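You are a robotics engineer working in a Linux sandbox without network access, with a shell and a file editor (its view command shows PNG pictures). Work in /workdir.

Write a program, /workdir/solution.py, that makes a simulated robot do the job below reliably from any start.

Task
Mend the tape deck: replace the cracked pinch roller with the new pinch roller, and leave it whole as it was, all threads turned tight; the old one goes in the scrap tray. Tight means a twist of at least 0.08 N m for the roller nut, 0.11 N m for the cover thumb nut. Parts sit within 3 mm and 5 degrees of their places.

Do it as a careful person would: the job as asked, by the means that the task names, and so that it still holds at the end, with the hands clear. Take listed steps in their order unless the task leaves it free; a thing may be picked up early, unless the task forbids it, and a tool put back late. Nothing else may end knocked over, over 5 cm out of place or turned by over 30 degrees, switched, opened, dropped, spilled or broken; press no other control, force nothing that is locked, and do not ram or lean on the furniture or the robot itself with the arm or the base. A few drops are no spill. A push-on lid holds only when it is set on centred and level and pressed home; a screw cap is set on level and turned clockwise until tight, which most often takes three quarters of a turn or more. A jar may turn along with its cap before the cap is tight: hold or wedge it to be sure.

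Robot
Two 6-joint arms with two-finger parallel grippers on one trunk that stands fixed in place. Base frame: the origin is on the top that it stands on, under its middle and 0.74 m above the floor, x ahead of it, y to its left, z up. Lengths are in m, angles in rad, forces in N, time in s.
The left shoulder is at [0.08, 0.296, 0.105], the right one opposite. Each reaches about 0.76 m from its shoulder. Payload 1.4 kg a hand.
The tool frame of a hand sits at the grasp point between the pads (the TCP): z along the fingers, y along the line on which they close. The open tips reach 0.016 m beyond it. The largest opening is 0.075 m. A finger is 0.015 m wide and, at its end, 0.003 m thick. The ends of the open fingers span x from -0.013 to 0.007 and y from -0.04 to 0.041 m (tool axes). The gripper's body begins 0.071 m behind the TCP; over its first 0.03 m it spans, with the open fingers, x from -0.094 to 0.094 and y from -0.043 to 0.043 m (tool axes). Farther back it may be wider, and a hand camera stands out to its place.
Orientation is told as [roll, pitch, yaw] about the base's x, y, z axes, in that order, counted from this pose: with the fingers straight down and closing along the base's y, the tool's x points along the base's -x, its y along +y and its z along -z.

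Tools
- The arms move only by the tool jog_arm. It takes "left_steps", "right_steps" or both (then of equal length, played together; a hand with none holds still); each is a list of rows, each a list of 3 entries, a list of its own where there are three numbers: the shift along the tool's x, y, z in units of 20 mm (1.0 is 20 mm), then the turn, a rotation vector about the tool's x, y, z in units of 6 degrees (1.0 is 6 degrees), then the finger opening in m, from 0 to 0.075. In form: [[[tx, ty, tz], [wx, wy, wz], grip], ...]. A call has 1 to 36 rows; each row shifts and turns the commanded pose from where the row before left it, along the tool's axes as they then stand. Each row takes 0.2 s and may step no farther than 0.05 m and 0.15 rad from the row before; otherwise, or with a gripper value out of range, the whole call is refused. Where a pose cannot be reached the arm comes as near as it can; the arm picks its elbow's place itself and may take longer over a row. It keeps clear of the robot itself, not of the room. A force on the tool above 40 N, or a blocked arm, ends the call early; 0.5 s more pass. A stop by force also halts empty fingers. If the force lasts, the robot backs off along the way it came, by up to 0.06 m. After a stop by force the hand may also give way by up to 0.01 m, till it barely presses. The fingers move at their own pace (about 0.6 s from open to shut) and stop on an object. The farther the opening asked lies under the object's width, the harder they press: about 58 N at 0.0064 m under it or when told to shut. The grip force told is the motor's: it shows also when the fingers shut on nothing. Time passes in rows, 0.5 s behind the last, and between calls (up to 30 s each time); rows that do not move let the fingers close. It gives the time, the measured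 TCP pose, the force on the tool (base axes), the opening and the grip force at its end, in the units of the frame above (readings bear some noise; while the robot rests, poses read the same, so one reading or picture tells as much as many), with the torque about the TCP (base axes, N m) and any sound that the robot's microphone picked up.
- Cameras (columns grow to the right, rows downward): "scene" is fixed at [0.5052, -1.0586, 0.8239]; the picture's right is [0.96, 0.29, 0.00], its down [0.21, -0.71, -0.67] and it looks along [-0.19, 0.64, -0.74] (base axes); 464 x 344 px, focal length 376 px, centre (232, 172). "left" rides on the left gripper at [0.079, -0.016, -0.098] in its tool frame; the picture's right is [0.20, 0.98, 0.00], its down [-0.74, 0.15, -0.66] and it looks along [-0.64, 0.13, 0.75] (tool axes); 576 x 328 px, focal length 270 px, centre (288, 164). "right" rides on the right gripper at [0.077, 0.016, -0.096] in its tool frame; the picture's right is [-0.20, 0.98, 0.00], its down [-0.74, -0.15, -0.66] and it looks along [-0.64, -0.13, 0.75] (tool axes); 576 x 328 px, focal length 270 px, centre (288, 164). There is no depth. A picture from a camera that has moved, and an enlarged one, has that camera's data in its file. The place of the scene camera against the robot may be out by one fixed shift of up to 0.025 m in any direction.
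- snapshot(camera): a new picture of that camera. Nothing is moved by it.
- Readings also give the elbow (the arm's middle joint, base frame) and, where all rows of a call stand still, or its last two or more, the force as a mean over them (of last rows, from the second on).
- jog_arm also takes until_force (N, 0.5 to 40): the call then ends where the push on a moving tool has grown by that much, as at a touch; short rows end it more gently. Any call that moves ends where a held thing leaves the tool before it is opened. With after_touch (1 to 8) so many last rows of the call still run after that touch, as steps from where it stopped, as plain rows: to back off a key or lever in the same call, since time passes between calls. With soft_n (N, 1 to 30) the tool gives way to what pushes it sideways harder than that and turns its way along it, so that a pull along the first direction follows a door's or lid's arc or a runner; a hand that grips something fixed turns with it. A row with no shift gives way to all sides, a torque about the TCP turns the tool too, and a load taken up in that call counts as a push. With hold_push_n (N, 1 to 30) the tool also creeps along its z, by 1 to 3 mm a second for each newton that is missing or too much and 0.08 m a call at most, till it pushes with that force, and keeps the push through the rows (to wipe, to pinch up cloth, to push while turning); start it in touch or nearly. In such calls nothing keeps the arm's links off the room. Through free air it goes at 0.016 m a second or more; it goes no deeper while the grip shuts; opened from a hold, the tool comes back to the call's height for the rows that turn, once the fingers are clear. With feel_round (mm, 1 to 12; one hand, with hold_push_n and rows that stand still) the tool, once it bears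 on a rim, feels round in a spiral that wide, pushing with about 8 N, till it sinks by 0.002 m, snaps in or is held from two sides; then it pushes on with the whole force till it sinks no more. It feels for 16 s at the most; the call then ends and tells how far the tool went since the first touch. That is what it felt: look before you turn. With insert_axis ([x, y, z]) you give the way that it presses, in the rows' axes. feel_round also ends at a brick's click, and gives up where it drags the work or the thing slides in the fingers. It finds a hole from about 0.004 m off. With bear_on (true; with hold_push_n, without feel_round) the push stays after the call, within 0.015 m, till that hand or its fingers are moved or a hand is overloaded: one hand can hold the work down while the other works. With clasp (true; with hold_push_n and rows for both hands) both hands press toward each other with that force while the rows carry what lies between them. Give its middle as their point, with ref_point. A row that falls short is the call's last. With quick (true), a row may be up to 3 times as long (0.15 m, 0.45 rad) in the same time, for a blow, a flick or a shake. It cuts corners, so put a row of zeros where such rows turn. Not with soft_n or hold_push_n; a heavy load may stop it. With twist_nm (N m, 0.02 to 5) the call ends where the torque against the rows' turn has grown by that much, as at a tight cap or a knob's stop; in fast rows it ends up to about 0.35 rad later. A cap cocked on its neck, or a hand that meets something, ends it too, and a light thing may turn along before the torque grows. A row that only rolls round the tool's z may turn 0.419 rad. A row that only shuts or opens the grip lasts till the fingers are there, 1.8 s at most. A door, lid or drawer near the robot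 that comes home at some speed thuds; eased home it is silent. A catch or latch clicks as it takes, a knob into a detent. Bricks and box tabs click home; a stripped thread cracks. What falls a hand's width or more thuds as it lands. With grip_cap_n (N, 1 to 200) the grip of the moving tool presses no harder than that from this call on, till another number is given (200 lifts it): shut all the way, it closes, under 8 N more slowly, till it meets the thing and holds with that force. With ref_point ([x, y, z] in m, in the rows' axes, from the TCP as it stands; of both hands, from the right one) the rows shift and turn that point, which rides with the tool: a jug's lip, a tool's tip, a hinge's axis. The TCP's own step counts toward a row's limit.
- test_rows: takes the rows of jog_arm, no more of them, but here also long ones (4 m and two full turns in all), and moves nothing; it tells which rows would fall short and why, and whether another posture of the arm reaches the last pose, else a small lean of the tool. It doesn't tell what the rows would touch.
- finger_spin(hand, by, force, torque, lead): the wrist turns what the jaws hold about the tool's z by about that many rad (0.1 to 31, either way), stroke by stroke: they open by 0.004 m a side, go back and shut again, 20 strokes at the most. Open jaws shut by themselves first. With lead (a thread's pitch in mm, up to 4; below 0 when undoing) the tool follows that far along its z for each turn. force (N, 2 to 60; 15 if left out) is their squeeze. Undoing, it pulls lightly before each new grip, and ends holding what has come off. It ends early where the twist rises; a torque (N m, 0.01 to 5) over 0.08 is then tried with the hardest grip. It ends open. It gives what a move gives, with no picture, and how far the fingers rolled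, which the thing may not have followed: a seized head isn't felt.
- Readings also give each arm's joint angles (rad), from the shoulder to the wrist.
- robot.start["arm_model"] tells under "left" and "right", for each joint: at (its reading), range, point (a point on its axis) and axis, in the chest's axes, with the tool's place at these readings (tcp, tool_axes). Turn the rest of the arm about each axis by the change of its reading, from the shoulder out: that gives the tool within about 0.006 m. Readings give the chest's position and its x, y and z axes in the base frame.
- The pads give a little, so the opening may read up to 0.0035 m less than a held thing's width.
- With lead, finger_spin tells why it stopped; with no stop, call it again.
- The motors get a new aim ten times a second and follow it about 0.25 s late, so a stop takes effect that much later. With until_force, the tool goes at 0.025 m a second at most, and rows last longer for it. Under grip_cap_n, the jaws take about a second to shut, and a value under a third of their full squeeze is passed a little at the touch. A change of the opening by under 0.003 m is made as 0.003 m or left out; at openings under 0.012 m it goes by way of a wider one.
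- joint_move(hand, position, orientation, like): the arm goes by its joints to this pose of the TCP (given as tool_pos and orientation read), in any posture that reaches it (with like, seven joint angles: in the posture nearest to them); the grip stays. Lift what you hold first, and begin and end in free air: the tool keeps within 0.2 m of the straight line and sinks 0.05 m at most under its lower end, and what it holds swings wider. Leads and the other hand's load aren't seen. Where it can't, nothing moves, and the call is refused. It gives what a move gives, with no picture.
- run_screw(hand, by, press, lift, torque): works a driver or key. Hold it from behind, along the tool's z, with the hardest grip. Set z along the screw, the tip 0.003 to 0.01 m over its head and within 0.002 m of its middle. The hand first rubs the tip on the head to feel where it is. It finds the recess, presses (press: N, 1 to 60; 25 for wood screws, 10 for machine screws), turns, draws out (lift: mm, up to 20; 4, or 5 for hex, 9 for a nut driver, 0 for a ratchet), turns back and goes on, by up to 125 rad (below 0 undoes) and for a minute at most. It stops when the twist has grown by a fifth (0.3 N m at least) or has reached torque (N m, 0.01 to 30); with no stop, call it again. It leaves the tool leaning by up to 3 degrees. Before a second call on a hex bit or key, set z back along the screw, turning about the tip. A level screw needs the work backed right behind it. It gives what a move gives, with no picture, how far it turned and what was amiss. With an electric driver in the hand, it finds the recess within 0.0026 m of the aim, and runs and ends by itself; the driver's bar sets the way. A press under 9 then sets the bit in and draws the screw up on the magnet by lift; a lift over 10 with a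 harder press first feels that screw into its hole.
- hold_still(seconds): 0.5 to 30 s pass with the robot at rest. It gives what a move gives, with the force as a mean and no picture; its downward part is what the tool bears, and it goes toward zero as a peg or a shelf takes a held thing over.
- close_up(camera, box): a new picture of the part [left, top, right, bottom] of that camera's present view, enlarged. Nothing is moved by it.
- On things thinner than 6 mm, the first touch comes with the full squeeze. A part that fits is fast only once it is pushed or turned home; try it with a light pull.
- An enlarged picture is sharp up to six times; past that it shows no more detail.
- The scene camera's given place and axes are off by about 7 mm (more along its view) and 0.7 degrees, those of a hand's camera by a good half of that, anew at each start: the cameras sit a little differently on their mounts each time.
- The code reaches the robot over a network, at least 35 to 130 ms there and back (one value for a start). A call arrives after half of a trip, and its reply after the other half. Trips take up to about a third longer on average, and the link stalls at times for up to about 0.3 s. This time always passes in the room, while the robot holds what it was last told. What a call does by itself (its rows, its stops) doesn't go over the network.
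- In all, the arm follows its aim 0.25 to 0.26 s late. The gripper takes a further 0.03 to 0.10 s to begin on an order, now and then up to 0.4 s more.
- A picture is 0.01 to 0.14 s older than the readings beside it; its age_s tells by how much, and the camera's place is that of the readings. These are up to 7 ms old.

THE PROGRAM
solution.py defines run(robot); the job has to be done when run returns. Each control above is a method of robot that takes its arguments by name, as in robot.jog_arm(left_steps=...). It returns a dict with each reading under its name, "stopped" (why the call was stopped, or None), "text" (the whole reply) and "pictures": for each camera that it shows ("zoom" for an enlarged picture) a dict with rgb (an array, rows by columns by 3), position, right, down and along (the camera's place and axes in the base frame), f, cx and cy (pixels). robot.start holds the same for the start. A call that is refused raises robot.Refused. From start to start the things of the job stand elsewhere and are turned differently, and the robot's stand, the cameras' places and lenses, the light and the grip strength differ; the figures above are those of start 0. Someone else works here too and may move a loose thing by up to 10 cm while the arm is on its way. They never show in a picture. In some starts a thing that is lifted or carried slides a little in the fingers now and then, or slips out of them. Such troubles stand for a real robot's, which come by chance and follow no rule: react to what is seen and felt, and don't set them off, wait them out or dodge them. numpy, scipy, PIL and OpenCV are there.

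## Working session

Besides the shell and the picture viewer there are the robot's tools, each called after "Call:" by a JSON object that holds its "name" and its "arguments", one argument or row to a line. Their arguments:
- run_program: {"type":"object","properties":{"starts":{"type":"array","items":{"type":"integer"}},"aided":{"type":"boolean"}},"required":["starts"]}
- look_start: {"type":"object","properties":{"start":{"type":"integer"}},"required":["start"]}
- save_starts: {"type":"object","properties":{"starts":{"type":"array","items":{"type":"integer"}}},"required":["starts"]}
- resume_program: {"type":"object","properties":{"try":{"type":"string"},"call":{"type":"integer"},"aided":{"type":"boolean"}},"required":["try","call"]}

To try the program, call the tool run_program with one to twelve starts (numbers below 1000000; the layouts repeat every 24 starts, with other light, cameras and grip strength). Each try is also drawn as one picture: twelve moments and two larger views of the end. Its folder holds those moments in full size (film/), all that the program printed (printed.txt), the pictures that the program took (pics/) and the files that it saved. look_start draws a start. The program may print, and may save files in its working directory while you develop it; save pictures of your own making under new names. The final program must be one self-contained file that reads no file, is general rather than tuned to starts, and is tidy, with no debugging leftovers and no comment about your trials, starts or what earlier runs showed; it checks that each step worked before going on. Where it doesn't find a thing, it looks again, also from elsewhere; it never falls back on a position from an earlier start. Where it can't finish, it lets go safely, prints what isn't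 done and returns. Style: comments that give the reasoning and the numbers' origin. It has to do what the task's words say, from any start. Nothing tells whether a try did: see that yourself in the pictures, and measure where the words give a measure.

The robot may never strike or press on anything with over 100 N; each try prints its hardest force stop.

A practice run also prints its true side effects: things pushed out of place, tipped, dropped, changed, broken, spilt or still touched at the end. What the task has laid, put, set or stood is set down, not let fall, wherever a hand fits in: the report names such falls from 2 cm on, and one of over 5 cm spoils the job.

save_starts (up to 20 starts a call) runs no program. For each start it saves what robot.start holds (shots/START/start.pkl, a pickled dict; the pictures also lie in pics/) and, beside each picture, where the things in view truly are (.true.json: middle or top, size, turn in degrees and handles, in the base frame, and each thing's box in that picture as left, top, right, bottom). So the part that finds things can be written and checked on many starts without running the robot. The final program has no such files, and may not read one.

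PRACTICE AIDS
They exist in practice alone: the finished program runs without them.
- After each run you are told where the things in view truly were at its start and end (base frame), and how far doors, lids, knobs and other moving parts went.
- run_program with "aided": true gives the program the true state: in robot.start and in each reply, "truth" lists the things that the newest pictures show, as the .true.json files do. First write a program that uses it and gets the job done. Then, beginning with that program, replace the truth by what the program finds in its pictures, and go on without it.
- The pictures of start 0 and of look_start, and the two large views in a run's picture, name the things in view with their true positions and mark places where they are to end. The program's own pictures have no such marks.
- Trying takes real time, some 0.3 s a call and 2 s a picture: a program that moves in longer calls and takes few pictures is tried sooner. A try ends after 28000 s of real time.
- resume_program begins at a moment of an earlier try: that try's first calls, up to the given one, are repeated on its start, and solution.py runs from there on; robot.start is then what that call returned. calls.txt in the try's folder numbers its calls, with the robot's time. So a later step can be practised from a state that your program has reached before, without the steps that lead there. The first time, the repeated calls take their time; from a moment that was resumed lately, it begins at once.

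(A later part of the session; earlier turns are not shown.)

```bash
cd /workdir; cat > tmp/t37.sh <<'EOF'
# t37.sh run starts... : drop summary
r=$1; shift
for s in "$@"; do echo == $s; grep -E "DROP|RECOVERED|FAILED|^<run_path>|^[A-Za-z]*Error" runs/${r}_start$s/trace.txt | sed -E "s/<run_path>\.//; s/\('[a-z ]*', //g; s/\.0//g" | cut -c1-150 | uniq -c | sed -E 's/^ *1 //'; done
EOF
bash tmp/t37.sh 029 4 5 6 7 8 9 10 12
```

```text
== 4
[272 522s] DROP roller nut at [ 92.3 -20.3] lean 24 LIES []
Lost: the roller nut is lost
[410 668s] RECOVERED roller nut 162s [[120, -9, 73], 0)]
[434 686s] DROP roller nut at [53.9 25.4] lean -35 LIES [[48, 43, 73], 0)]
[470 728s] RECOVERED roller nut 58s [[119, -7, 74], 0)]
[489 750s] DROP spacer at [68.3 27.2] lean -11 LIES [[70, 47, 72], 0)]
[525 782s] RECOVERED spacer 52s [[119, 79, 72], 0)]
[549 808s] DROP spacer at [86.1 38.5] lean 1 LIES [[85, 44, 72], 0)]
[589 857s] RECOVERED spacer 72s [[120, 77, 73], 0)]
[632 918s] DROP new roller at [-13.9 -16.2] lean -5 LIES [[-13, -10, 76], 0)]
[676 971s] RECOVERED new roller 80s [[-124, -3, 76], 0)]
[694 987s] DROP new roller at [-75.5 -28.5] lean -28 LIES [[-86, -16, 76], 0)]
[730 1016s] RECOVERED new roller 43s [[-124, -4, 76], 0)]
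[744 1037s] DROP head cover at [-12.6  95.5] lean 0 LIES [[-13, 102, 100], 8)]
[771 1111s] RECOVERED head cover 91s [[0, 138, 89], 0)]
[785 1130s] DROP head cover at [  8.2 106.2] lean 0 LIES [[1, 116, 92], 7)]
[815 1208s] RECOVERED head cover 94s [[-0, 139, 89], 0)]
== 5
[297 555s] DROP roller nut at [32.5  1.4] lean -23 LIES [[50, -32, 73], 180)]
[675 889s] FAILED roller nut               ~~~~~~~~^^^^^^^
Failure: the roller nut does not stay in its place
[694 909s] DROP spacer at [50.1 -2.5] lean -37 LIES [[105, -88, 5], 180)]
      2 Lost: the spacer is lost
[758 1004s] RECOVERED spacer 112s [[107, 65, 73], 180)]
[779 1025s] DROP spacer at [41.7 22.6] lean -38 LIES [[37, 27, 73], 180)]
[812 1060s] RECOVERED spacer 54s []
[859 1125s] DROP new roller at [-77.2 -12.7] lean -18 LIES [[-104, -43, 76], 180)]
[896 1154s] RECOVERED new roller 56s [[-137, -22, 75], 180)]
[918 1175s] DROP new roller at [-70.7  -0.8] lean -28 LIES [[-71, -40, 75], 0)]
[957 1209s] RECOVERED new roller 52s [[-138, -20, 75], 0)]
[969 1228s] DROP head cover at [-12.7  24.6] lean 0 LIES [[-23, 13, 103], 15)]
      3 Lost: the head cover is lost
      2 Blocked: the hand is blocked
[1139 1869s] RECOVERED head cover 657s [[-12, 124, 90], 0)]
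[1153 1889s] DROP head cover at [ 12.2 105.1] lean 0 LIES []
[1186 1971s] RECOVERED head cover 100s []
== 6
[288 555s] DROP roller nut at [49.3  4.9] lean -21 LIES [[33, -14, 76], 180)]
Lost: the roller nut is lost
[677 947s] FAILED roller nut (thing)
Failure: the roller nut is lost
[695 965s] DROP spacer at [126.4  61.8] lean -10 LIES [[125, 55, 75], 180)]
[730 994s] RECOVERED spacer 44s []
[747 1012s] DROP spacer at [55.9 19.6] lean 0 LIES [[47, 26, 75], 180)]
[781 1048s] RECOVERED spacer 52s [[107, 55, 75], 180)]
[827 1113s] DROP new roller at [ 34.  -12.9] lean 0 LIES [[45, -10, 86], 90)]
      7 Blocked: the hand is blocked
Lost: the new roller is lost
[946 1309s] RECOVERED new roller 225s []
[970 1332s] DROP new roller at [-79.4 -21.6] lean -22 LIES [[-85, -44, 78], 0)]
[1010 1370s] RECOVERED new roller 59s [[-138, -26, 78], 0)]
[1023 1391s] DROP head cover at [ 27.6 120.5] lean 0 LIES [[8, 116, 95], 6)]
      3 Lost: the head cover is lost
[1208 2346s] FAILED head cover  self.hand.set_down,
Failure: the head cover was not found
== 7
[278 529s] DROP roller nut at [75.8 -1.9] lean 0 LIES [[99, -5, 72], 180)]
[392 630s] RECOVERED roller nut 118s [[129, -1, 73], 0)]
[413 647s] DROP roller nut at [50.7  8. ] lean 12 LIES [[60, -16, 73], 180)]
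[572 804s] RECOVERED roller nut 172s [[127, -1, 72], 0)]
[590 824s] DROP spacer at [116.7  35.1] lean 38 LIES [[107, 72, 76], 90)]
[671 923s] RECOVERED spacer 117s [[130, 86, 70], 0)]
[694 945s] DROP spacer at [41.6  1.5] lean 0 LIES [[60, 21, 70], 0)]
[728 974s] RECOVERED spacer 49s [[129, 84, 70], 0)]
[764 1025s] FAILED new roller e 1860, in drop
Lost: the new roller is lost
[779 1051s] DROP head cover at [-15.3  53.1] lean 0 LIES [[-2, 72, 87], 0)]
[812 1129s] RECOVERED head cover 99s [[9, 142, 87], 0)]
[824 1147s] DROP head cover at [ 7.9 45.1] lean 0 LIES [[-14, 106, 98], 149)]
[938 1865s] FAILED head cover Traceback (most recent call last):
Failure: the head cover was not found
== 8
[278 561s] DROP roller nut at [88.2 -3.4] lean 0 LIES [[90, -10, 73], 0)]
[348 647s] RECOVERED roller nut 102s [[122, -18, 73], 0)]
[368 664s] DROP roller nut at [22.2 -7.9] lean -30 LIES [[-3, 11, 75], 167)]
[378 676s] FAILED roller nut 90 * DEG if thing.on_pin() and thing.home[2] < 09 else None)
Cramped: the hand has no room at the roller nut
[396 698s] DROP spacer at [41.4 42.2] lean -20 LIES [[45, 34, 71], 0)]
[427 730s] RECOVERED spacer 50s [[124, 67, 71], 0)]
[443 748s] DROP spacer at [24.8  6.7] lean -33 LIES [[55, -8, 71], 0)]
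[476 781s] RECOVERED spacer 48s [[125, 67, 71], 0)]
[523 849s] DROP new roller at [-57.  -11.7] lean -33 LIES [[-22, -21, 82], 90)]
Lost: the new roller is lost
[621 1001s] RECOVERED new roller 182s [[-120, -12, 74], 0)]
[640 1020s] DROP new roller at [-94.8   7.3] lean -34 LIES [[-84, -2, 82], 90)]
[778 1178s] RECOVERED new roller 174s [[-121, -13, 74], 0)]
[792 1200s] DROP head cover at [4.3 3.9] lean 0 LIES [[10, 2, 142], 13)]
     16 Lost: the head cover is lost
[1377 3327s] FAILED head cover (thing)
Failure: the head cover is lost
== 9
[286 555s] DROP roller nut at [ 83.6 -21.2] lean -4 LIES [[103, -20, 70], 0)]
[396 673s] RECOVERED roller nut 135s [[134, -1, 70], 0)]
[415 688s] DROP roller nut at [ 99.3 -21.7] lean 2 LIES [[117, -27, 75], 90)]
[547 844s] RECOVERED roller nut 168s [[136, -1, 70], 0)]
[564 864s] DROP spacer at [121.6  48.5] lean 34 LIES [[113, 68, 68], 180)]
[597 898s] RECOVERED spacer 52s [[139, 84, 68], 180)]
[615 915s] DROP spacer at [42.3 27.1] lean 0 LIES [[68, 31, 68], 0)]
[647 948s] RECOVERED spacer 48s [[137, 86, 68], 0)]
[699 1024s] DROP new roller at [-8.1 -2. ] lean 0 LIES [[19, -9, 79], 90)]
[769 1158s] RECOVERED new roller 165s [[-108, 4, 71], 180)]
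[789 1178s] DROP new roller at [23.4 14.6] lean -14 LIES [[51, 39, 79], 90)]
[895 1399s] RECOVERED new roller 239s [[-107, 4, 70], 0)]
[907 1419s] DROP head cover at [10.3 96.6] lean 0 LIES [[31, 110, 94], 8)]
[935 1504s] RECOVERED head cover 103s [[18, 146, 84], 0)]
[949 1525s] DROP head cover at [ -1.2 102.7] lean 0 LIES [[10, 120, 87], 7)]
[975 1596s] RECOVERED head cover 89s [[19, 145, 84], 0)]
== 10
[283 559s] DROP roller nut at [ 80.8 -15. ] lean -34 LIES [[16, -138, 7], 0)]
[315 594s] RECOVERED roller nut 53s [[115, -19, 75], 0)]
[334 611s] DROP roller nut at [21.5  0.7] lean 21 LIES [[15, 31, 75], 180)]
[445 746s] RECOVERED roller nut 149s [[113, -16, 75], 0)]
[463 766s] DROP spacer at [82.6 29.8] lean -16 LIES [[78, 10, 73], 180)]
Lost: the spacer is lost
[517 824s] RECOVERED spacer 75s []
[535 841s] DROP spacer at [117.9  71.6] lean 0 LIES [[116, 68, 73], 0)]
[545 851s] RECOVERED spacer 24s [[116, 68, 73], 0)]
[588 916s] DROP new roller at [ 21.7 -18. ] lean -0 LIES [[334, -910, -699], 98)]
[693 1441s] FAILED new roller Traceback (most recent call last):
Failure: the new roller was not found
[709 1466s] DROP head cover at [-11.4 106.3] lean 0 LIES [[-16, 108, 97], 7)]
[736 1540s] RECOVERED head cover 95s [[-4, 130, 90], 0)]
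[749 1560s] DROP head cover at [  1.  120.6] lean 0 LIES [[-44, 187, 98], 166)]
[860 2273s] FAILED head cover Traceback (most recent call last):
Failure: the head cover was not found
== 12
[302 572s] DROP roller nut at [118.2  -6.1] lean 10 LIES [[132, -33, 77], 0)]
[339 608s] RECOVERED roller nut 55s [[102, -33, 77], 0)]
[358 626s] DROP roller nut at [121.4   5.1] lean 36 LIES [[122, -53, 77], 180)]
[728 1001s] FAILED roller nut               ~~~~~~~~^^^^^^^
Failure: the roller nut does not stay in its place
[745 1019s] FAILED spacer    ~~~~~~~~^^^^^^^^^^^^^^^^^^^^^^^^^^^^^^^^^^^^^^^^^
Lost: the spacer is lost
[790 1086s] DROP new roller at [ 3.1 -1. ] lean -5 LIES [[-19, -20, 84], 90)]
Lost: the new roller is lost
[930 1710s] FAILED new roller  self.hand.set_down,
Failure: the new roller was not found
[935 1720s] FAILED head cover e 1860, in drop
Lost: the head cover is lost
```

```bash
cd /workdir; for s in 5 6 12 7; do echo == $s; awk '/DROP roller nut/{n=1} /DROP spacer/{n=0} n' runs/029_start$s/trace.txt | grep -E "DROP|laid|EXAMINED" | sed -E 's/ F .* w / w /; s/EXAMINED roller nut//' | cut -c1-140 | head -24; done
```

```text
== 5
[297 555s] DROP roller nut at [32.5  1.4] lean -23 LIES [('roller nut', [50.0, -32.0, 73.0], 180)]
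[306 561s]    askew [ 62.9 -21.9  71.6] tilt 178
[334 590s] laid err [ 2.6  1.  -1.6] yaw 117.1 tilt [ 0.  -1.4] w 22.9 22.2 slant 179 lean 1
[340 596s]    askew [  2.1 132.5 113.3] tilt 179
[361 617s] laid err [ 0.8 -0.4 -3.4] yaw 147.4 tilt [-24.7 -38.7] w 22.7 23.6 slant -140 lean 45
[366 622s]    askew [  2.  135.7 121.8] tilt 91
[383 638s] laid err [ 0.7  0.2 -1.7] yaw -22.7 tilt [-0.3 -1.4] w 23.8 25.0 slant 91 lean -1
[389 644s]    askew [  1.5 135.1 120.3] tilt 90
[404 656s] laid err [ 0.5 -0.1 -1.7] yaw -22.6 tilt [ 0.4 -0.3] w 23.6 24.9 slant 90 lean 0
[410 662s]    askew [  2.4 134.3 120. ] tilt 90
[425 674s] laid err [ 0.7  0.7 -2.3] yaw -22.9 tilt [ 0.1 -0.6] w 23.6 25.8 slant 90 lean -0
[431 679s]    askew [  2.2 135.  120. ] tilt 90
[446 691s] laid err [ 0.3  0.6 -2.1] yaw -22.6 tilt [-0.1 -0.9] w 23.6 23.6 slant 91 lean -1
[452 696s]    askew [  1.3 135.5 120.2] tilt 90
[469 710s] laid err [ 1.3  0.8 -2. ] yaw -22.6 tilt [ 0.2 -0.6] w 23.6 23.3 slant 90 lean -0
[475 716s]    askew [  2.7 135.4 120.3] tilt 90
[494 731s] laid err [ 2.9  0.  -2. ] yaw -22.8 tilt [ 0.2 -0.6] w 23.6 24.4 slant 90 lean -0
[500 736s]    askew [  4.6 134.8 119.5] tilt 90
[516 752s] laid err [-0.1  0.4 -2.1] yaw 117.2 tilt [0.9 0.1] w 23.4 24.0 slant 91 lean -1
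[522 758s]    askew [  1.1 134.7 120.2] tilt 90
[539 772s] laid err [ 0.7  0.9 -1.5] yaw 117.5 tilt [ 0.6 -0.1] w 23.4 24.0 slant 90 lean -0
[545 777s]    askew [  2.4 135.1 119.9] tilt 90
[561 790s] laid err [ 1.2  1.8 -1.6] yaw 117.3 tilt [ 0.3 -0.6] w 23.4 22.8 slant 90 lean 0
[567 796s]    askew [  2.6 136.4 119.9] tilt 90
== 6
[288 555s] DROP roller nut at [49.3  4.9] lean -21 LIES [('roller nut', [33.0, -14.0, 76.0], 180)]
[297 562s]    askew [45.7  4.5 72.2] tilt 180
[316 582s] laid err [ 0.7  1.4 -2.1] yaw 117.2 tilt [-0.2 -0.6] w 22.4 24.9 slant 179 lean 1
[344 644s]    askew [  0.4 132.7 113.2] tilt 178
[363 666s] laid err [ 1.4 -2.3  1.3] yaw 147.8 tilt [-24.9 -39.3] w 22.0 20.7 slant -140 lean 45
[369 672s]    askew [ -0.9 127.9 120.1] tilt 90
[386 691s] laid err [-0.8 -1.1 -2.2] yaw 117.0 tilt [0.5 0.3] w 23.5 23.3 slant 91 lean -1
[391 696s]    askew [ -1.1 131.6 119.7] tilt 91
[407 709s] laid err [-0.2 -0.  -1.9] yaw 117.4 tilt [0.8 0.3] w 23.1 24.3 slant 91 lean -1
[413 714s]    askew [  0.5 131.  119.8] tilt 90
[428 728s] laid err [-0.  -0.8 -1.8] yaw 117.0 tilt [0.6 0.1] w 23.8 23.3 slant 91 lean -1
[434 734s]    askew [  0.1 131.2 120. ] tilt 90
[453 750s] laid err [-0.1  0.1 -1.9] yaw 117.3 tilt [0.3 0. ] w 23.8 23.6 slant 90 lean -0
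[459 755s]    askew [ -0.2 132.2 119.9] tilt 90
[474 768s] laid err [ 0.2  2.2 -1.9] yaw 117.4 tilt [ 0.4 -0.3] w 23.8 24.6 slant 90 lean 0
[480 773s]    askew [  0.4 133.8 119.8] tilt 90
[496 787s] laid err [ 1.3  1.3 -2.2] yaw 117.3 tilt [ 0.5 -0.1] w 23.5 25.1 slant 90 lean -0
[502 792s]    askew [  1.4 133.1 119.7] tilt 90
[519 808s] laid err [ 0.5  2.2 -1.9] yaw 117.4 tilt [ 0.3 -0.2] w 23.5 24.4 slant 90 lean -0
[525 813s]    askew [  0.5 134.2 120. ] tilt 90
[540 826s] laid err [ 0.1  1.2 -1.9] yaw 117.3 tilt [ 0.3 -0.1] w 23.5 24.9 slant 90 lean -0
[546 831s]    askew [ -0.4 133.4 119.5] tilt 90
[563 846s] laid err [-0.   1.8 -2. ] yaw 117.5 tilt [ 0.4 -0.2] w 23.5 23.3 slant 90 lean -0
[569 852s]    askew [  0.1 134.  119.8] tilt 90
== 12
[302 572s] DROP roller nut at [118.2  -6.1] lean 10 LIES [('roller nut', [132.0, -33.0, 77.0], 0)]
[311 581s]    stands [149.2 -14.   75.8] tilt 1
[358 626s] DROP roller nut at [121.4   5.1] lean 36 LIES [('roller nut', [122.0, -53.0, 77.0], 180)]
[371 649s]    askew [136.4 -35.   75. ] tilt 178
[389 684s] laid err [ 0.4 -1.6  0.2] yaw -22.9 tilt [-0.2 -0.9] w 22.0 25.0 slant -180 lean -0
[395 690s]    askew [  1.2 133.4 114.4] tilt 179
[418 715s] laid err [ 0.9 -0.4 -1. ] yaw 147.8 tilt [-24.7 -38.6] w 22.0 22.7 slant -140 lean 45
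[424 721s]    askew [  0.3 129.8 122.2] tilt 91
[441 742s] laid err [-1.1 -0.  -1.3] yaw 117.5 tilt [0.6 0.2] w 23.8 23.7 slant 91 lean -1
[447 748s]    askew [  0.9 134.2 119.7] tilt 91
[464 763s] laid err [-0.  -0.2 -1.6] yaw 117.2 tilt [1.3 0.4] w 23.8 25.7 slant 91 lean -1
[470 769s]    askew [  1.4 133.9 120.2] tilt 90
[486 783s] laid err [ 0.4  0.2 -1.7] yaw 117.3 tilt [ 0.4 -0.1] w 23.8 25.4 slant 90 lean -0
[492 788s]    askew [  1.6 134.6 120.2] tilt 90
[508 803s] laid err [-0.1  0.8 -1.8] yaw 117.1 tilt [0.3 0. ] w 23.8 24.3 slant 90 lean -0
[514 808s]    askew [  1.2 135.  120.1] tilt 90
[529 821s] laid err [-1.3 -0.2 -1.6] yaw 117.3 tilt [ 0.1 -0.1] w 23.8 25.7 slant 90 lean -0
[535 827s]    askew [  0.2 133.6 120.3] tilt 90
[553 843s] laid err [-1.  -0.5 -1.7] yaw 117.2 tilt [ 0.2 -0.2] w 23.8 23.4 slant 90 lean -0
[559 849s]    askew [  1.  132.9 120.3] tilt 90
[575 863s] laid err [-1.  -0.7 -1.2] yaw 117.1 tilt [ 0.4 -0.2] w 23.8 23.4 slant 90 lean -0
[581 868s]    askew [ -0.2 133.6 120.1] tilt 90
[596 881s] laid err [-0.3  0.6 -1.4] yaw 117.2 tilt [ 0.5 -0.1] w 23.4 25.6 slant 90 lean -0
[602 887s]    askew [  1.4 134.8 120.1] tilt 90
== 7
[278 529s] DROP roller nut at [75.8 -1.9] lean 0 LIES [('roller nut', [99.0, -5.0, 72.0], 180)]
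[288 535s]    askew [ 88.8 -16.   71.7] tilt 179
[309 555s] laid err [ 1.1 -0.1 -0.8] yaw -22.7 tilt [-0.2 -1.3] w 22.8 21.5 slant -179 lean -1
[315 560s]    askew [  1.9 132.5 113. ] tilt 178
[336 580s] laid err [ 0.1 -0.4 -2.6] yaw 147.4 tilt [-24.5 -38. ] w 22.8 21.4 slant -139 lean 45
[342 586s]    askew [ -1.5 134.4 119.9] tilt 90
[362 602s] laid err [ 0.4  0.9 -0.5] yaw 147.7 tilt [-24.3 -38.4] w 24.0 21.6 slant -53 lean 45
[368 608s]    stands [ -0.6 131.3 117.2] tilt 1
[413 647s] DROP roller nut at [50.7  8. ] lean 12 LIES [('roller nut', [60.0, -16.0, 73.0], 180)]
[422 652s]    askew [ 50.3 -27.3  71.9] tilt 179
[439 674s] laid err [ 0.6 -0.8 -2.1] yaw 117.4 tilt [-0.7 -0.9] w 22.8 21.8 slant 179 lean 1
[445 679s]    askew [  0.6 130.5 113.7] tilt 178
[463 696s] laid err [ 0.3 -0.8 -3.6] yaw 147.2 tilt [-24.5 -37.9] w 22.1 21.3 slant -140 lean 45
[469 702s]    askew [ -4.6 129.4 120.3] tilt 90
[493 730s] laid err [ 0.4 -0.6 -4.3] yaw 127.2 tilt [-24.8 -19.7] w 23.8 22.6 slant 59 lean 31
[499 736s]    askew [ -1.3 133.  120.3] tilt 90
[517 755s] laid err [ 1.5  0.4 -0.2] yaw -22.4 tilt [-17.7 -42.3] w 23.3 20.8 slant 52 lean -45
[523 761s]    askew [ -4.4 135.2 123.1] tilt 6
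[540 777s] laid err [-0.4 -0.6  3.4] yaw -22.8 tilt [ 0.5 -0.4] w 22.8 21.9 slant -0 lean 0
[546 782s]    stands [ -0.6 131.9 117.5] tilt 1
```

```bash
cd /workdir; f() { awk '/DROP head cover/{n++} n>=1' runs/029_start$1/trace.txt | grep -vE "  look|  search|pulse|^    |^  File|Traceback" | awk '!/fit head/ || !/tilt/ || $6>0.6' | sed -E 's/ F .* w / w /' | cut -c1-150 | head -$2; }; echo == 8; f 8 40; echo == 6; f 6 70
```

```text
== 8
[792 1200s] DROP head cover at [4.3 3.9] lean 0 LIES [('head cover', [10.0, 2.0, 142.0], 13)]
[792 1200s] HUNT head cover
[796 1204s]   fit head cover 0.07 10/174 [ 0.2  0.3 70.4] d [-0.  -0.1  1.4] [ 0.  -0.   0.3] 
[796 1204s]   fit head cover 0.05 8/174 [ 0.2  0.5 72.8] d [ 0.   0.1 -0.9] [-0.   0.  -0.9] 
[796 1204s]   fit head cover 0.17 25/174 [-0.   0.5 77.9] d [-0.2  0.1 -0.4] [-0.  0. -0.] 
[796 1204s]   fit head cover 0.06 8/174 [ 0.4  0.4 84.9] d [0.2 0.  1.9] [-0.  -0.   0.8] 
[804 1232s]   fit head cover 0.32 42/174 [-2.1 31.6 68.5] d [-0.9 -0.4  0. ] [ 0.   0.  -0.1] 
[805 1232s]   fit head cover 0.83 105/174 [ 0.1 13.5 68.4] d [-1.1 -2.9 -1.5] [-7.5  1.8  1.4] tilt 23
[805 1232s]   fit head cover 0.86 109/174 [ 5.   7.3 75.5] d [3.8 2.2 1.5] [6.1 1.3 0.7] tilt 24
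[805 1232s]   fit head cover 0.82 105/174 [ 0.9 12.6 69.5] d [ 0.1 -0.9 -0.4] [-7.7  2.5  5.3] tilt 23
[805 1232s]   fit head cover 0.85 107/174 [ 4.6  7.9 74.9] d [ 1.2 -0.2  0.9] [ 6.2  0.6 -3.1] tilt 24
[805 1232s]   fit head cover 0.81 107/174 [-1.  14.7 67.1] d [ 0.6 -3.  -3.1] [-7.2  9.3  3.9] tilt 22
[805 1232s]   fit head cover 0.76 104/174 [-0.5 14.9 67. ] d [-0.8 -3.  -3.2] [-7.1  7.1 -1.2] tilt 22
[805 1232s]   fit head cover 0.82 104/174 [ 0.3 13.6 68.4] d [-0.8 -2.7 -1.8] [-7.4 -6.  -1.3] tilt 23
[805 1232s]   EXAMINED head cover askew [ 5.2 12.5 87.2] tilt 24
[808 1258s]   fit head cover 0.74 87/174 [ 5.5  6.4 74.6] d [ 0.5 -0.9 -0.9] [ 2.1 -1.5 -0.8] tilt 22
[812 1264s] at head cover err [-0.5 -0.3 -0.4] yaw -0.5 tilt [-0.6  0.4] w 71.2 0.0
[814 1266s] LOST nt call last):
<run_path>.Lost: the head cover is lost

[814 1266s] HUNT head cover
[818 1271s]   fit head cover 0.06 9/174 [ 0.2  0.5 68.2] d [-0.   0.1 -0.8] [-0. -0.  0.] 
[818 1271s]   fit head cover 0.16 24/174 [ 0.4  0.5 75.1] d [0.2 0.1 1.4] [0.  0.  0.2] 
[818 1271s]   fit head cover 0.15 22/174 [ 0.5  0.4 75.3] d [ 0.3 -0.  -3. ] [0.  0.  0.1] 
[818 1271s]   fit head cover 0.23 32/174 [ 0.3  0.6 84.3] d [0.1 0.2 1.3] [-0.  0. -0.] 
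[826 1302s]   fit head cover 0.30 40/174 [-2.1 30.8 68.5] d [ 1.  -0.2 -0. ] [-0. -0. -0.] 
[827 1302s]   fit head cover 0.83 106/174 [ 4.1  6.4 74.6] d [2.  0.8 0.6] [4.7 1.6 1. ] tilt 25
[827 1302s]   fit head cover 0.82 107/174 [ 0.3 11.7 68.4] d [-1.8 -2.2 -1.5] [-9.1  1.6  1.3] tilt 24
[827 1302s]   fit head cover 0.83 106/174 [ 3.8  6.9 74. ] d [-0.5 -1.6  0.1] [ 4.8  0.8 -2.8] tilt 25
[827 1302s]   fit head cover 0.82 107/174 [ 0.6 10.8 69.4] d [-1.2 -1.7 -0.5] [-9.2  2.4  5.2] tilt 24
[827 1302s]   fit head cover 0.77 106/174 [-1.1 13.1 66.7] d [-0.5 -3.7 -3.5] [-8.8  9.2  3.7] tilt 24
[827 1302s]   fit head cover 0.84 107/174 [ 4.8  5.5 75.7] d [3.5 2.8 1.7] [4.6 2.3 4.7] tilt 26
[827 1302s]   fit head cover 0.73 104/174 [-1.7 14.1 65.7] d [-2.9 -2.9 -4.5] [-8.4  6.3 -2. ] tilt 23
[827 1302s]   EXAMINED head cover askew [ 5.  11.  87.3] tilt 26
[830 1325s]   fit head cover 0.75 88/174 [ 5.9  3.4 74.6] d [ 1.1 -2.  -1.1] [ 2.2 -1.5 -1. ] tilt 23
[835 1332s] at head cover err [ 0.6 -0.2  0.1] yaw -0.5 tilt [-0.8 -0.6] w 70.8 0.1
[837 1334s] LOST nt call last):
<run_path>.Lost: the head cover is lost

[837 1334s] HUNT head cover
== 6
[1023 1391s] DROP head cover at [ 27.6 120.5] lean 0 LIES [('head cover', [8.0, 116.0, 95.0], 6)]
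[1023 1391s] HUNT head cover
[1027 1394s]   fit head cover 0.14 21/174 [ 0.2  0.6 67.7] d [ 0.   0.2 -1.3] [-0.   0.  -0.2] 
[1027 1394s]   fit head cover 0.26 38/174 [ 0.2  0.5 74.6] d [0.  0.1 1. ] [-0.   0.  -0.1] 
[1027 1394s]   fit head cover 0.12 17/174 [ 0.3  0.4 78.9] d [0.1 0.  0.5] [0.  0.  0.5] 
[1027 1394s]   fit head cover 0.11 16/174 [ 0.1  0.4 83.4] d [-0.1  0.   0.4] [-0.  0. -0.] 
[1031 1399s]   fit head cover 0.94 117/174 [ 21.5 132.   69.8] d [ 4.6 -3.   1.3] [-3.8 -5.4 -1.3] tilt 7
[1031 1399s]   fit head cover 0.94 117/174 [ 21.7 131.7  70. ] d [-3.7  1.6  0.1] [ 4.9  6.5 -1.2] tilt 7
[1031 1399s]   fit head cover 0.94 117/174 [ 21.5 132.   69.7] d [ 3.  -6.9  0.9] [-9.6 -1.1  2.3] tilt 7
[1031 1399s]   fit head cover 0.94 116/174 [ 21.8 131.7  70. ] d [-4.9  3.3  0.1] [4.7 6.6 2.8] tilt 7
[1031 1399s]   fit head cover 0.94 117/174 [ 21.5 131.9  69.8] d [ 3.2 -1.6  1.3] [-4.  -5.3  2.7] tilt 7
[1031 1399s]   fit head cover 0.67 74/174 [ 32.1 125.9  82.2] d [-0.3  2.   0.3] [ 4.7  0.7 -3.4] tilt 12
[1031 1399s]   fit head cover 0.94 117/174 [ 21.7 131.8  69.9] d [-3.7 -2.  -0.3] [-0.8 10.8  2.3] tilt 7
[1031 1399s]   fit head cover 0.68 77/174 [ 27.5 121.2  80.4] d [-2.3  2.7 -1.8] [ 2.7  1.8 -0.3] tilt 13
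[1031 1399s]   fit head cover 0.94 117/174 [ 21.6 131.8  69.9] d [ 0.3 -0.1 -0. ] [ 5.2  6.4 -5.2] tilt 7
[1031 1399s]   fit head cover 0.74 91/174 [ 24.4 125.2  76. ] d [ 3.4  0.8 -4.8] [ -2.1 -10.1  -2. ] tilt 10
[1031 1399s]   fit head cover 0.82 97/174 [ 24.2 130.8  72.5] d [-4.7 -1.9 -1.8] [ 8.8 21.  -2.2] tilt 8
[1031 1399s]   fit head cover 0.68 76/174 [ 32.2 125.3  82.6] d [-1.4  3.2  0.7] [4.5 0.4 0.3] tilt 12
[1031 1399s]   fit head cover 0.76 98/174 [ 18.3 133.   66.3] d [ 5.7  3.7 -2.6] [ 1.3 -7.8 -3.7] tilt 6
[1031 1399s]   EXAMINED head cover askew [ 20.3 132.8  82.5] tilt 7
[1034 1420s]   fit head cover 0.94 150/174 [ 21.6 131.5  70.4] d [ 0.1 -0.5  0.7] [ 0.1 -0.2  0.2] tilt 7
[1038 1426s] at head cover err [-0.4  0.5  0.4] yaw 53.2 tilt [ 0.6 -0.2] w 70.6 0.1
[1040 1427s]   fit head cover 0.91 86/174 [ 21.1 130.5  71.5] d [-0.6 -0.9  1.1] [ 1.3  2.3 -0.6] tilt 4
[1040 1427s] holds p [ 20.6 132.3  92.8] yaw 53.0 tilt [ 0.6 -0.2] w 56.3 22.6 held [ 1.4 -1.5 21.2]
[1043 1434s] MISS err [0.6 0.3 6.9] yaw 90.6 tilt [1.4 3.4] w 56.1 24.8
[1044 1434s]   fit head cover 0.75 70/174 [ 3.3 -2.  21.3] d [ 1.9 -0.4  0.1] [-0.  -0.   0.6] 
[1044 1434s]   fit head cover 0.97 88/174 [ 0.7 -1.8 21.2] d [-0.7 -0.3 -0. ] [-0.2 -2.6  0.6] 
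[1045 1437s] MISS err [ 0.4 -1.3 18.6] yaw 91.2 tilt [-0.5  2.9] w 55.7 23.1
[1045 1437s] down p [  0.1 132.1 105.4] yaw 91.2 tilt [-0.5  2.9] w 55.7 23.1 [ 0.8 -0.8 15.6]
[1047 1438s]   fit head cover 0.26 29/174 [ 11.9 133.7  68.4] d [ 0.1 -0.5 -0.1] [-0.   0.  -1.7] 
<run_path>.Lost: the head cover is lost

[1047 1438s] HUNT head cover
[1051 1443s]   fit head cover 0.12 19/174 [ 0.5  0.3 67.9] d [ 0.3 -0.1 -1.1] [ 0.   0.  -0.2] 
[1051 1443s]   fit head cover 0.26 38/174 [ 0.5  0.4 75.5] d [0.3 0.  1.8] [-0.  0. -0.] 
[1051 1443s]   fit head cover 0.17 26/174 [ 0.2  0.2 78.9] d [-0.  -0.2  0.5] [ 0.  -0.   0.5] 
[1051 1443s]   fit head cover 0.13 19/174 [ 0.5  0.2 83.2] d [ 0.3 -0.2  0.2] [ 0.  -0.   0.6] 
[1061 1493s]   fit head cover 0.92 126/174 [ -7.3 131.3  79.4] d [4.6 5.3 5.2] [ 6.  -4.2 -1.9] tilt 26
[1061 1493s]   fit head cover 0.61 69/174 [ 12.5 131.8  80.2] d [ 1.   0.6 -0.3] [ 0.9 -0.7 -1. ] tilt 1
[1061 1493s]   fit head cover 0.93 126/174 [ -7.2 132.   79.8] d [ 2.  -9.4 -7.3] [-13.5  -4.8   2.4] tilt 26
[1061 1493s]   fit head cover 0.92 126/174 [ -7.1 131.8  79.3] d [ 5.1 -3.4  5.3] [-0.3 -4.7 -0.5] tilt 25
[1061 1493s]   fit head cover 0.61 67/174 [ 11.1 134.9  79.6] d [-0.4 -4.1 -1.2] [-3.8  0.8  2.2] tilt 3
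[1061 1493s]   fit head cover 0.93 128/174 [ -7.4 131.5  80. ] d [ 1.6  1.  -6. ] [-0.4 -3.9 -0.5] tilt 26
[1061 1493s]   fit head cover 0.93 125/174 [ -6.8 132.8  79.1] d [  5.5 -14.7   3.9] [-13.1  -5.8   2.1] tilt 25
[1061 1493s]   fit head cover 0.64 61/174 [ -8.6 143.4  87.5] d [ 0.4 -4.  -1.1] [-7.6  0.7  0. ] tilt 34
[1061 1493s]   fit head cover 0.92 126/174 [ -6.5 132.1  78.7] d [-2.8 -3.4  8.8] [-0.6  9.2 -0.6] tilt 24
[1061 1493s]   fit head cover 0.91 125/174 [ -6.7 131.6  78.8] d [-4.6  5.5  8.6] [ 5.9  9.6 -2. ] tilt 24
[1061 1493s]   fit head cover 0.93 127/174 [ -7.3 131.8  79.9] d [ 1.9 -6.3 -6.4] [-6.9 -4.5  0.9] tilt 26
[1061 1493s]   fit head cover 0.69 72/174 [ -7.8 141.3  87.5] d [-2.1 -6.9 -1.1] [-8.6 -0.7  4.2] tilt 32
[1061 1493s]   fit head cover 0.92 126/174 [ -6.9 132.3  79.3] d [  5.3 -10.6   5. ] [-6.7 -5.2  0.8] tilt 25
[1061 1493s]   EXAMINED head cover askew [ -1.8 131.7  91.5] tilt 26
[1064 1520s]   fit head cover 0.94 120/174 [ -7.5 131.8  79.9] d [-0.1  0.3 -0.1] [ 0.9 -0.6 -0.1] tilt 25
[1069 1527s] at head cover err [ 0.6  0.1 -0.3] yaw 91.5 tilt [ 0.5 -0. ] w 71.1 0.1
[1071 1529s] LOST nt call last):
<run_path>.Lost: the head cover is lost

[1071 1529s] HUNT head cover
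[1075 1533s]   fit head cover 0.18 27/174 [ 0.5  0.1 68. ] d [ 0.3 -0.3 -1. ] [ 0.  -0.  -0.7] 
[1075 1533s]   fit head cover 0.27 40/174 [ 0.5  0.3 75.3] d [ 0.3 -0.1  1.6] [ 0.   0.  -0.1] 
[1075 1533s]   fit head cover 0.22 32/174 [-0.   0.6 77.6] d [-0.2  0.2 -0.7] [-0.   0.   0.6] 
[1075 1533s]   fit head cover 0.12 18/174 [ 0.3  0.4 82.8] d [ 0.1  0.  -0.2] [-0.  -0.   0.6] 
[1086 1589s]   fit head cover 0.63 75/174 [  7.3 130.   80.6] d [-0.7 -0.6  0.1] [-0.2  1.5 -0.3] tilt 2
[1086 1589s]   fit head cover 0.93 134/174 [-11.2 131.7  79.7] d [ 1.5 -9.1 -7.4] [-13.2  -4.9   2.7] tilt 26
[1086 1589s]   fit head cover 0.61 67/174 [  5.6 137.6  81.8] d [-2.4 -4.4  0.1] [-6.5  3.7  2.1] tilt 9
[1086 1589s]   fit head cover 0.91 131/174 [-11.  132.   79.3] d [ 5.2 -7.5  5.1] [-6.4 -5.   1.1] tilt 25
[1086 1589s]   fit head cover 0.63 72/174 [  7.2 132.8  80.9] d [-0.8 -5.8  0.1] [-4.6  1.6  3. ] tilt 3
[1086 1589s]   fit head cover 0.77 103/174 [-11.6 135.9  80.3] d [  1.  -11.   -8.3] [-16.4  -4.4   2.9] tilt 27
[1086 1589s]   fit head cover 0.93 133/174 [-10.7 131.7  79.5] d [-8.   1.4 -2.4] [-0.3  9.8 -0.3] tilt 25
[1086 1589s]   fit head cover 0.82 115/174 [-11.3 134.3  79. ] d [  6.4 -12.8   3.9] [-11.4  -5.1   1.8] tilt 25
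[1086 1589s]   fit head cover 0.62 67/174 [-11.6 139.1  96.9] d [-2.6 -1.5 -3.7] [-6.3  1.6  2.3] tilt 35
```

```bash
cd /workdir && ls && wc -l src/*.py dev/*.py
```

```text
__pycache__
dev
pics
runs
shots
solution.py
src
start0
tmp
   189 src/10_geometry.py
   202 src/20_edges.py
   199 src/30_shapes.py
   242 src/40_arm.py
   280 src/50_eyes.py
   615 src/60_job.py
    72 src/65_steps.py
    28 dev/droplib.py
    16 dev/e1.py
    12 dev/e10.py
     4 dev/e11.py
     8 dev/e12.py
     9 dev/e13.py
    22 dev/e14.py
    28 dev/e15.py
    30 dev/e16.py
    10 dev/e17.py
    37 dev/e18.py
     7 dev/e19.py
    12 dev/e2.py
    13 dev/e20.py
    21 dev/e3.py
    17 dev/e4.py
    20 dev/e5.py
    58 dev/e6.py
    18 dev/e7.py
    16 dev/e8.py
     9 dev/e9.py
    53 dev/harness.py
    72 dev/xlib.py
  2319 total
```

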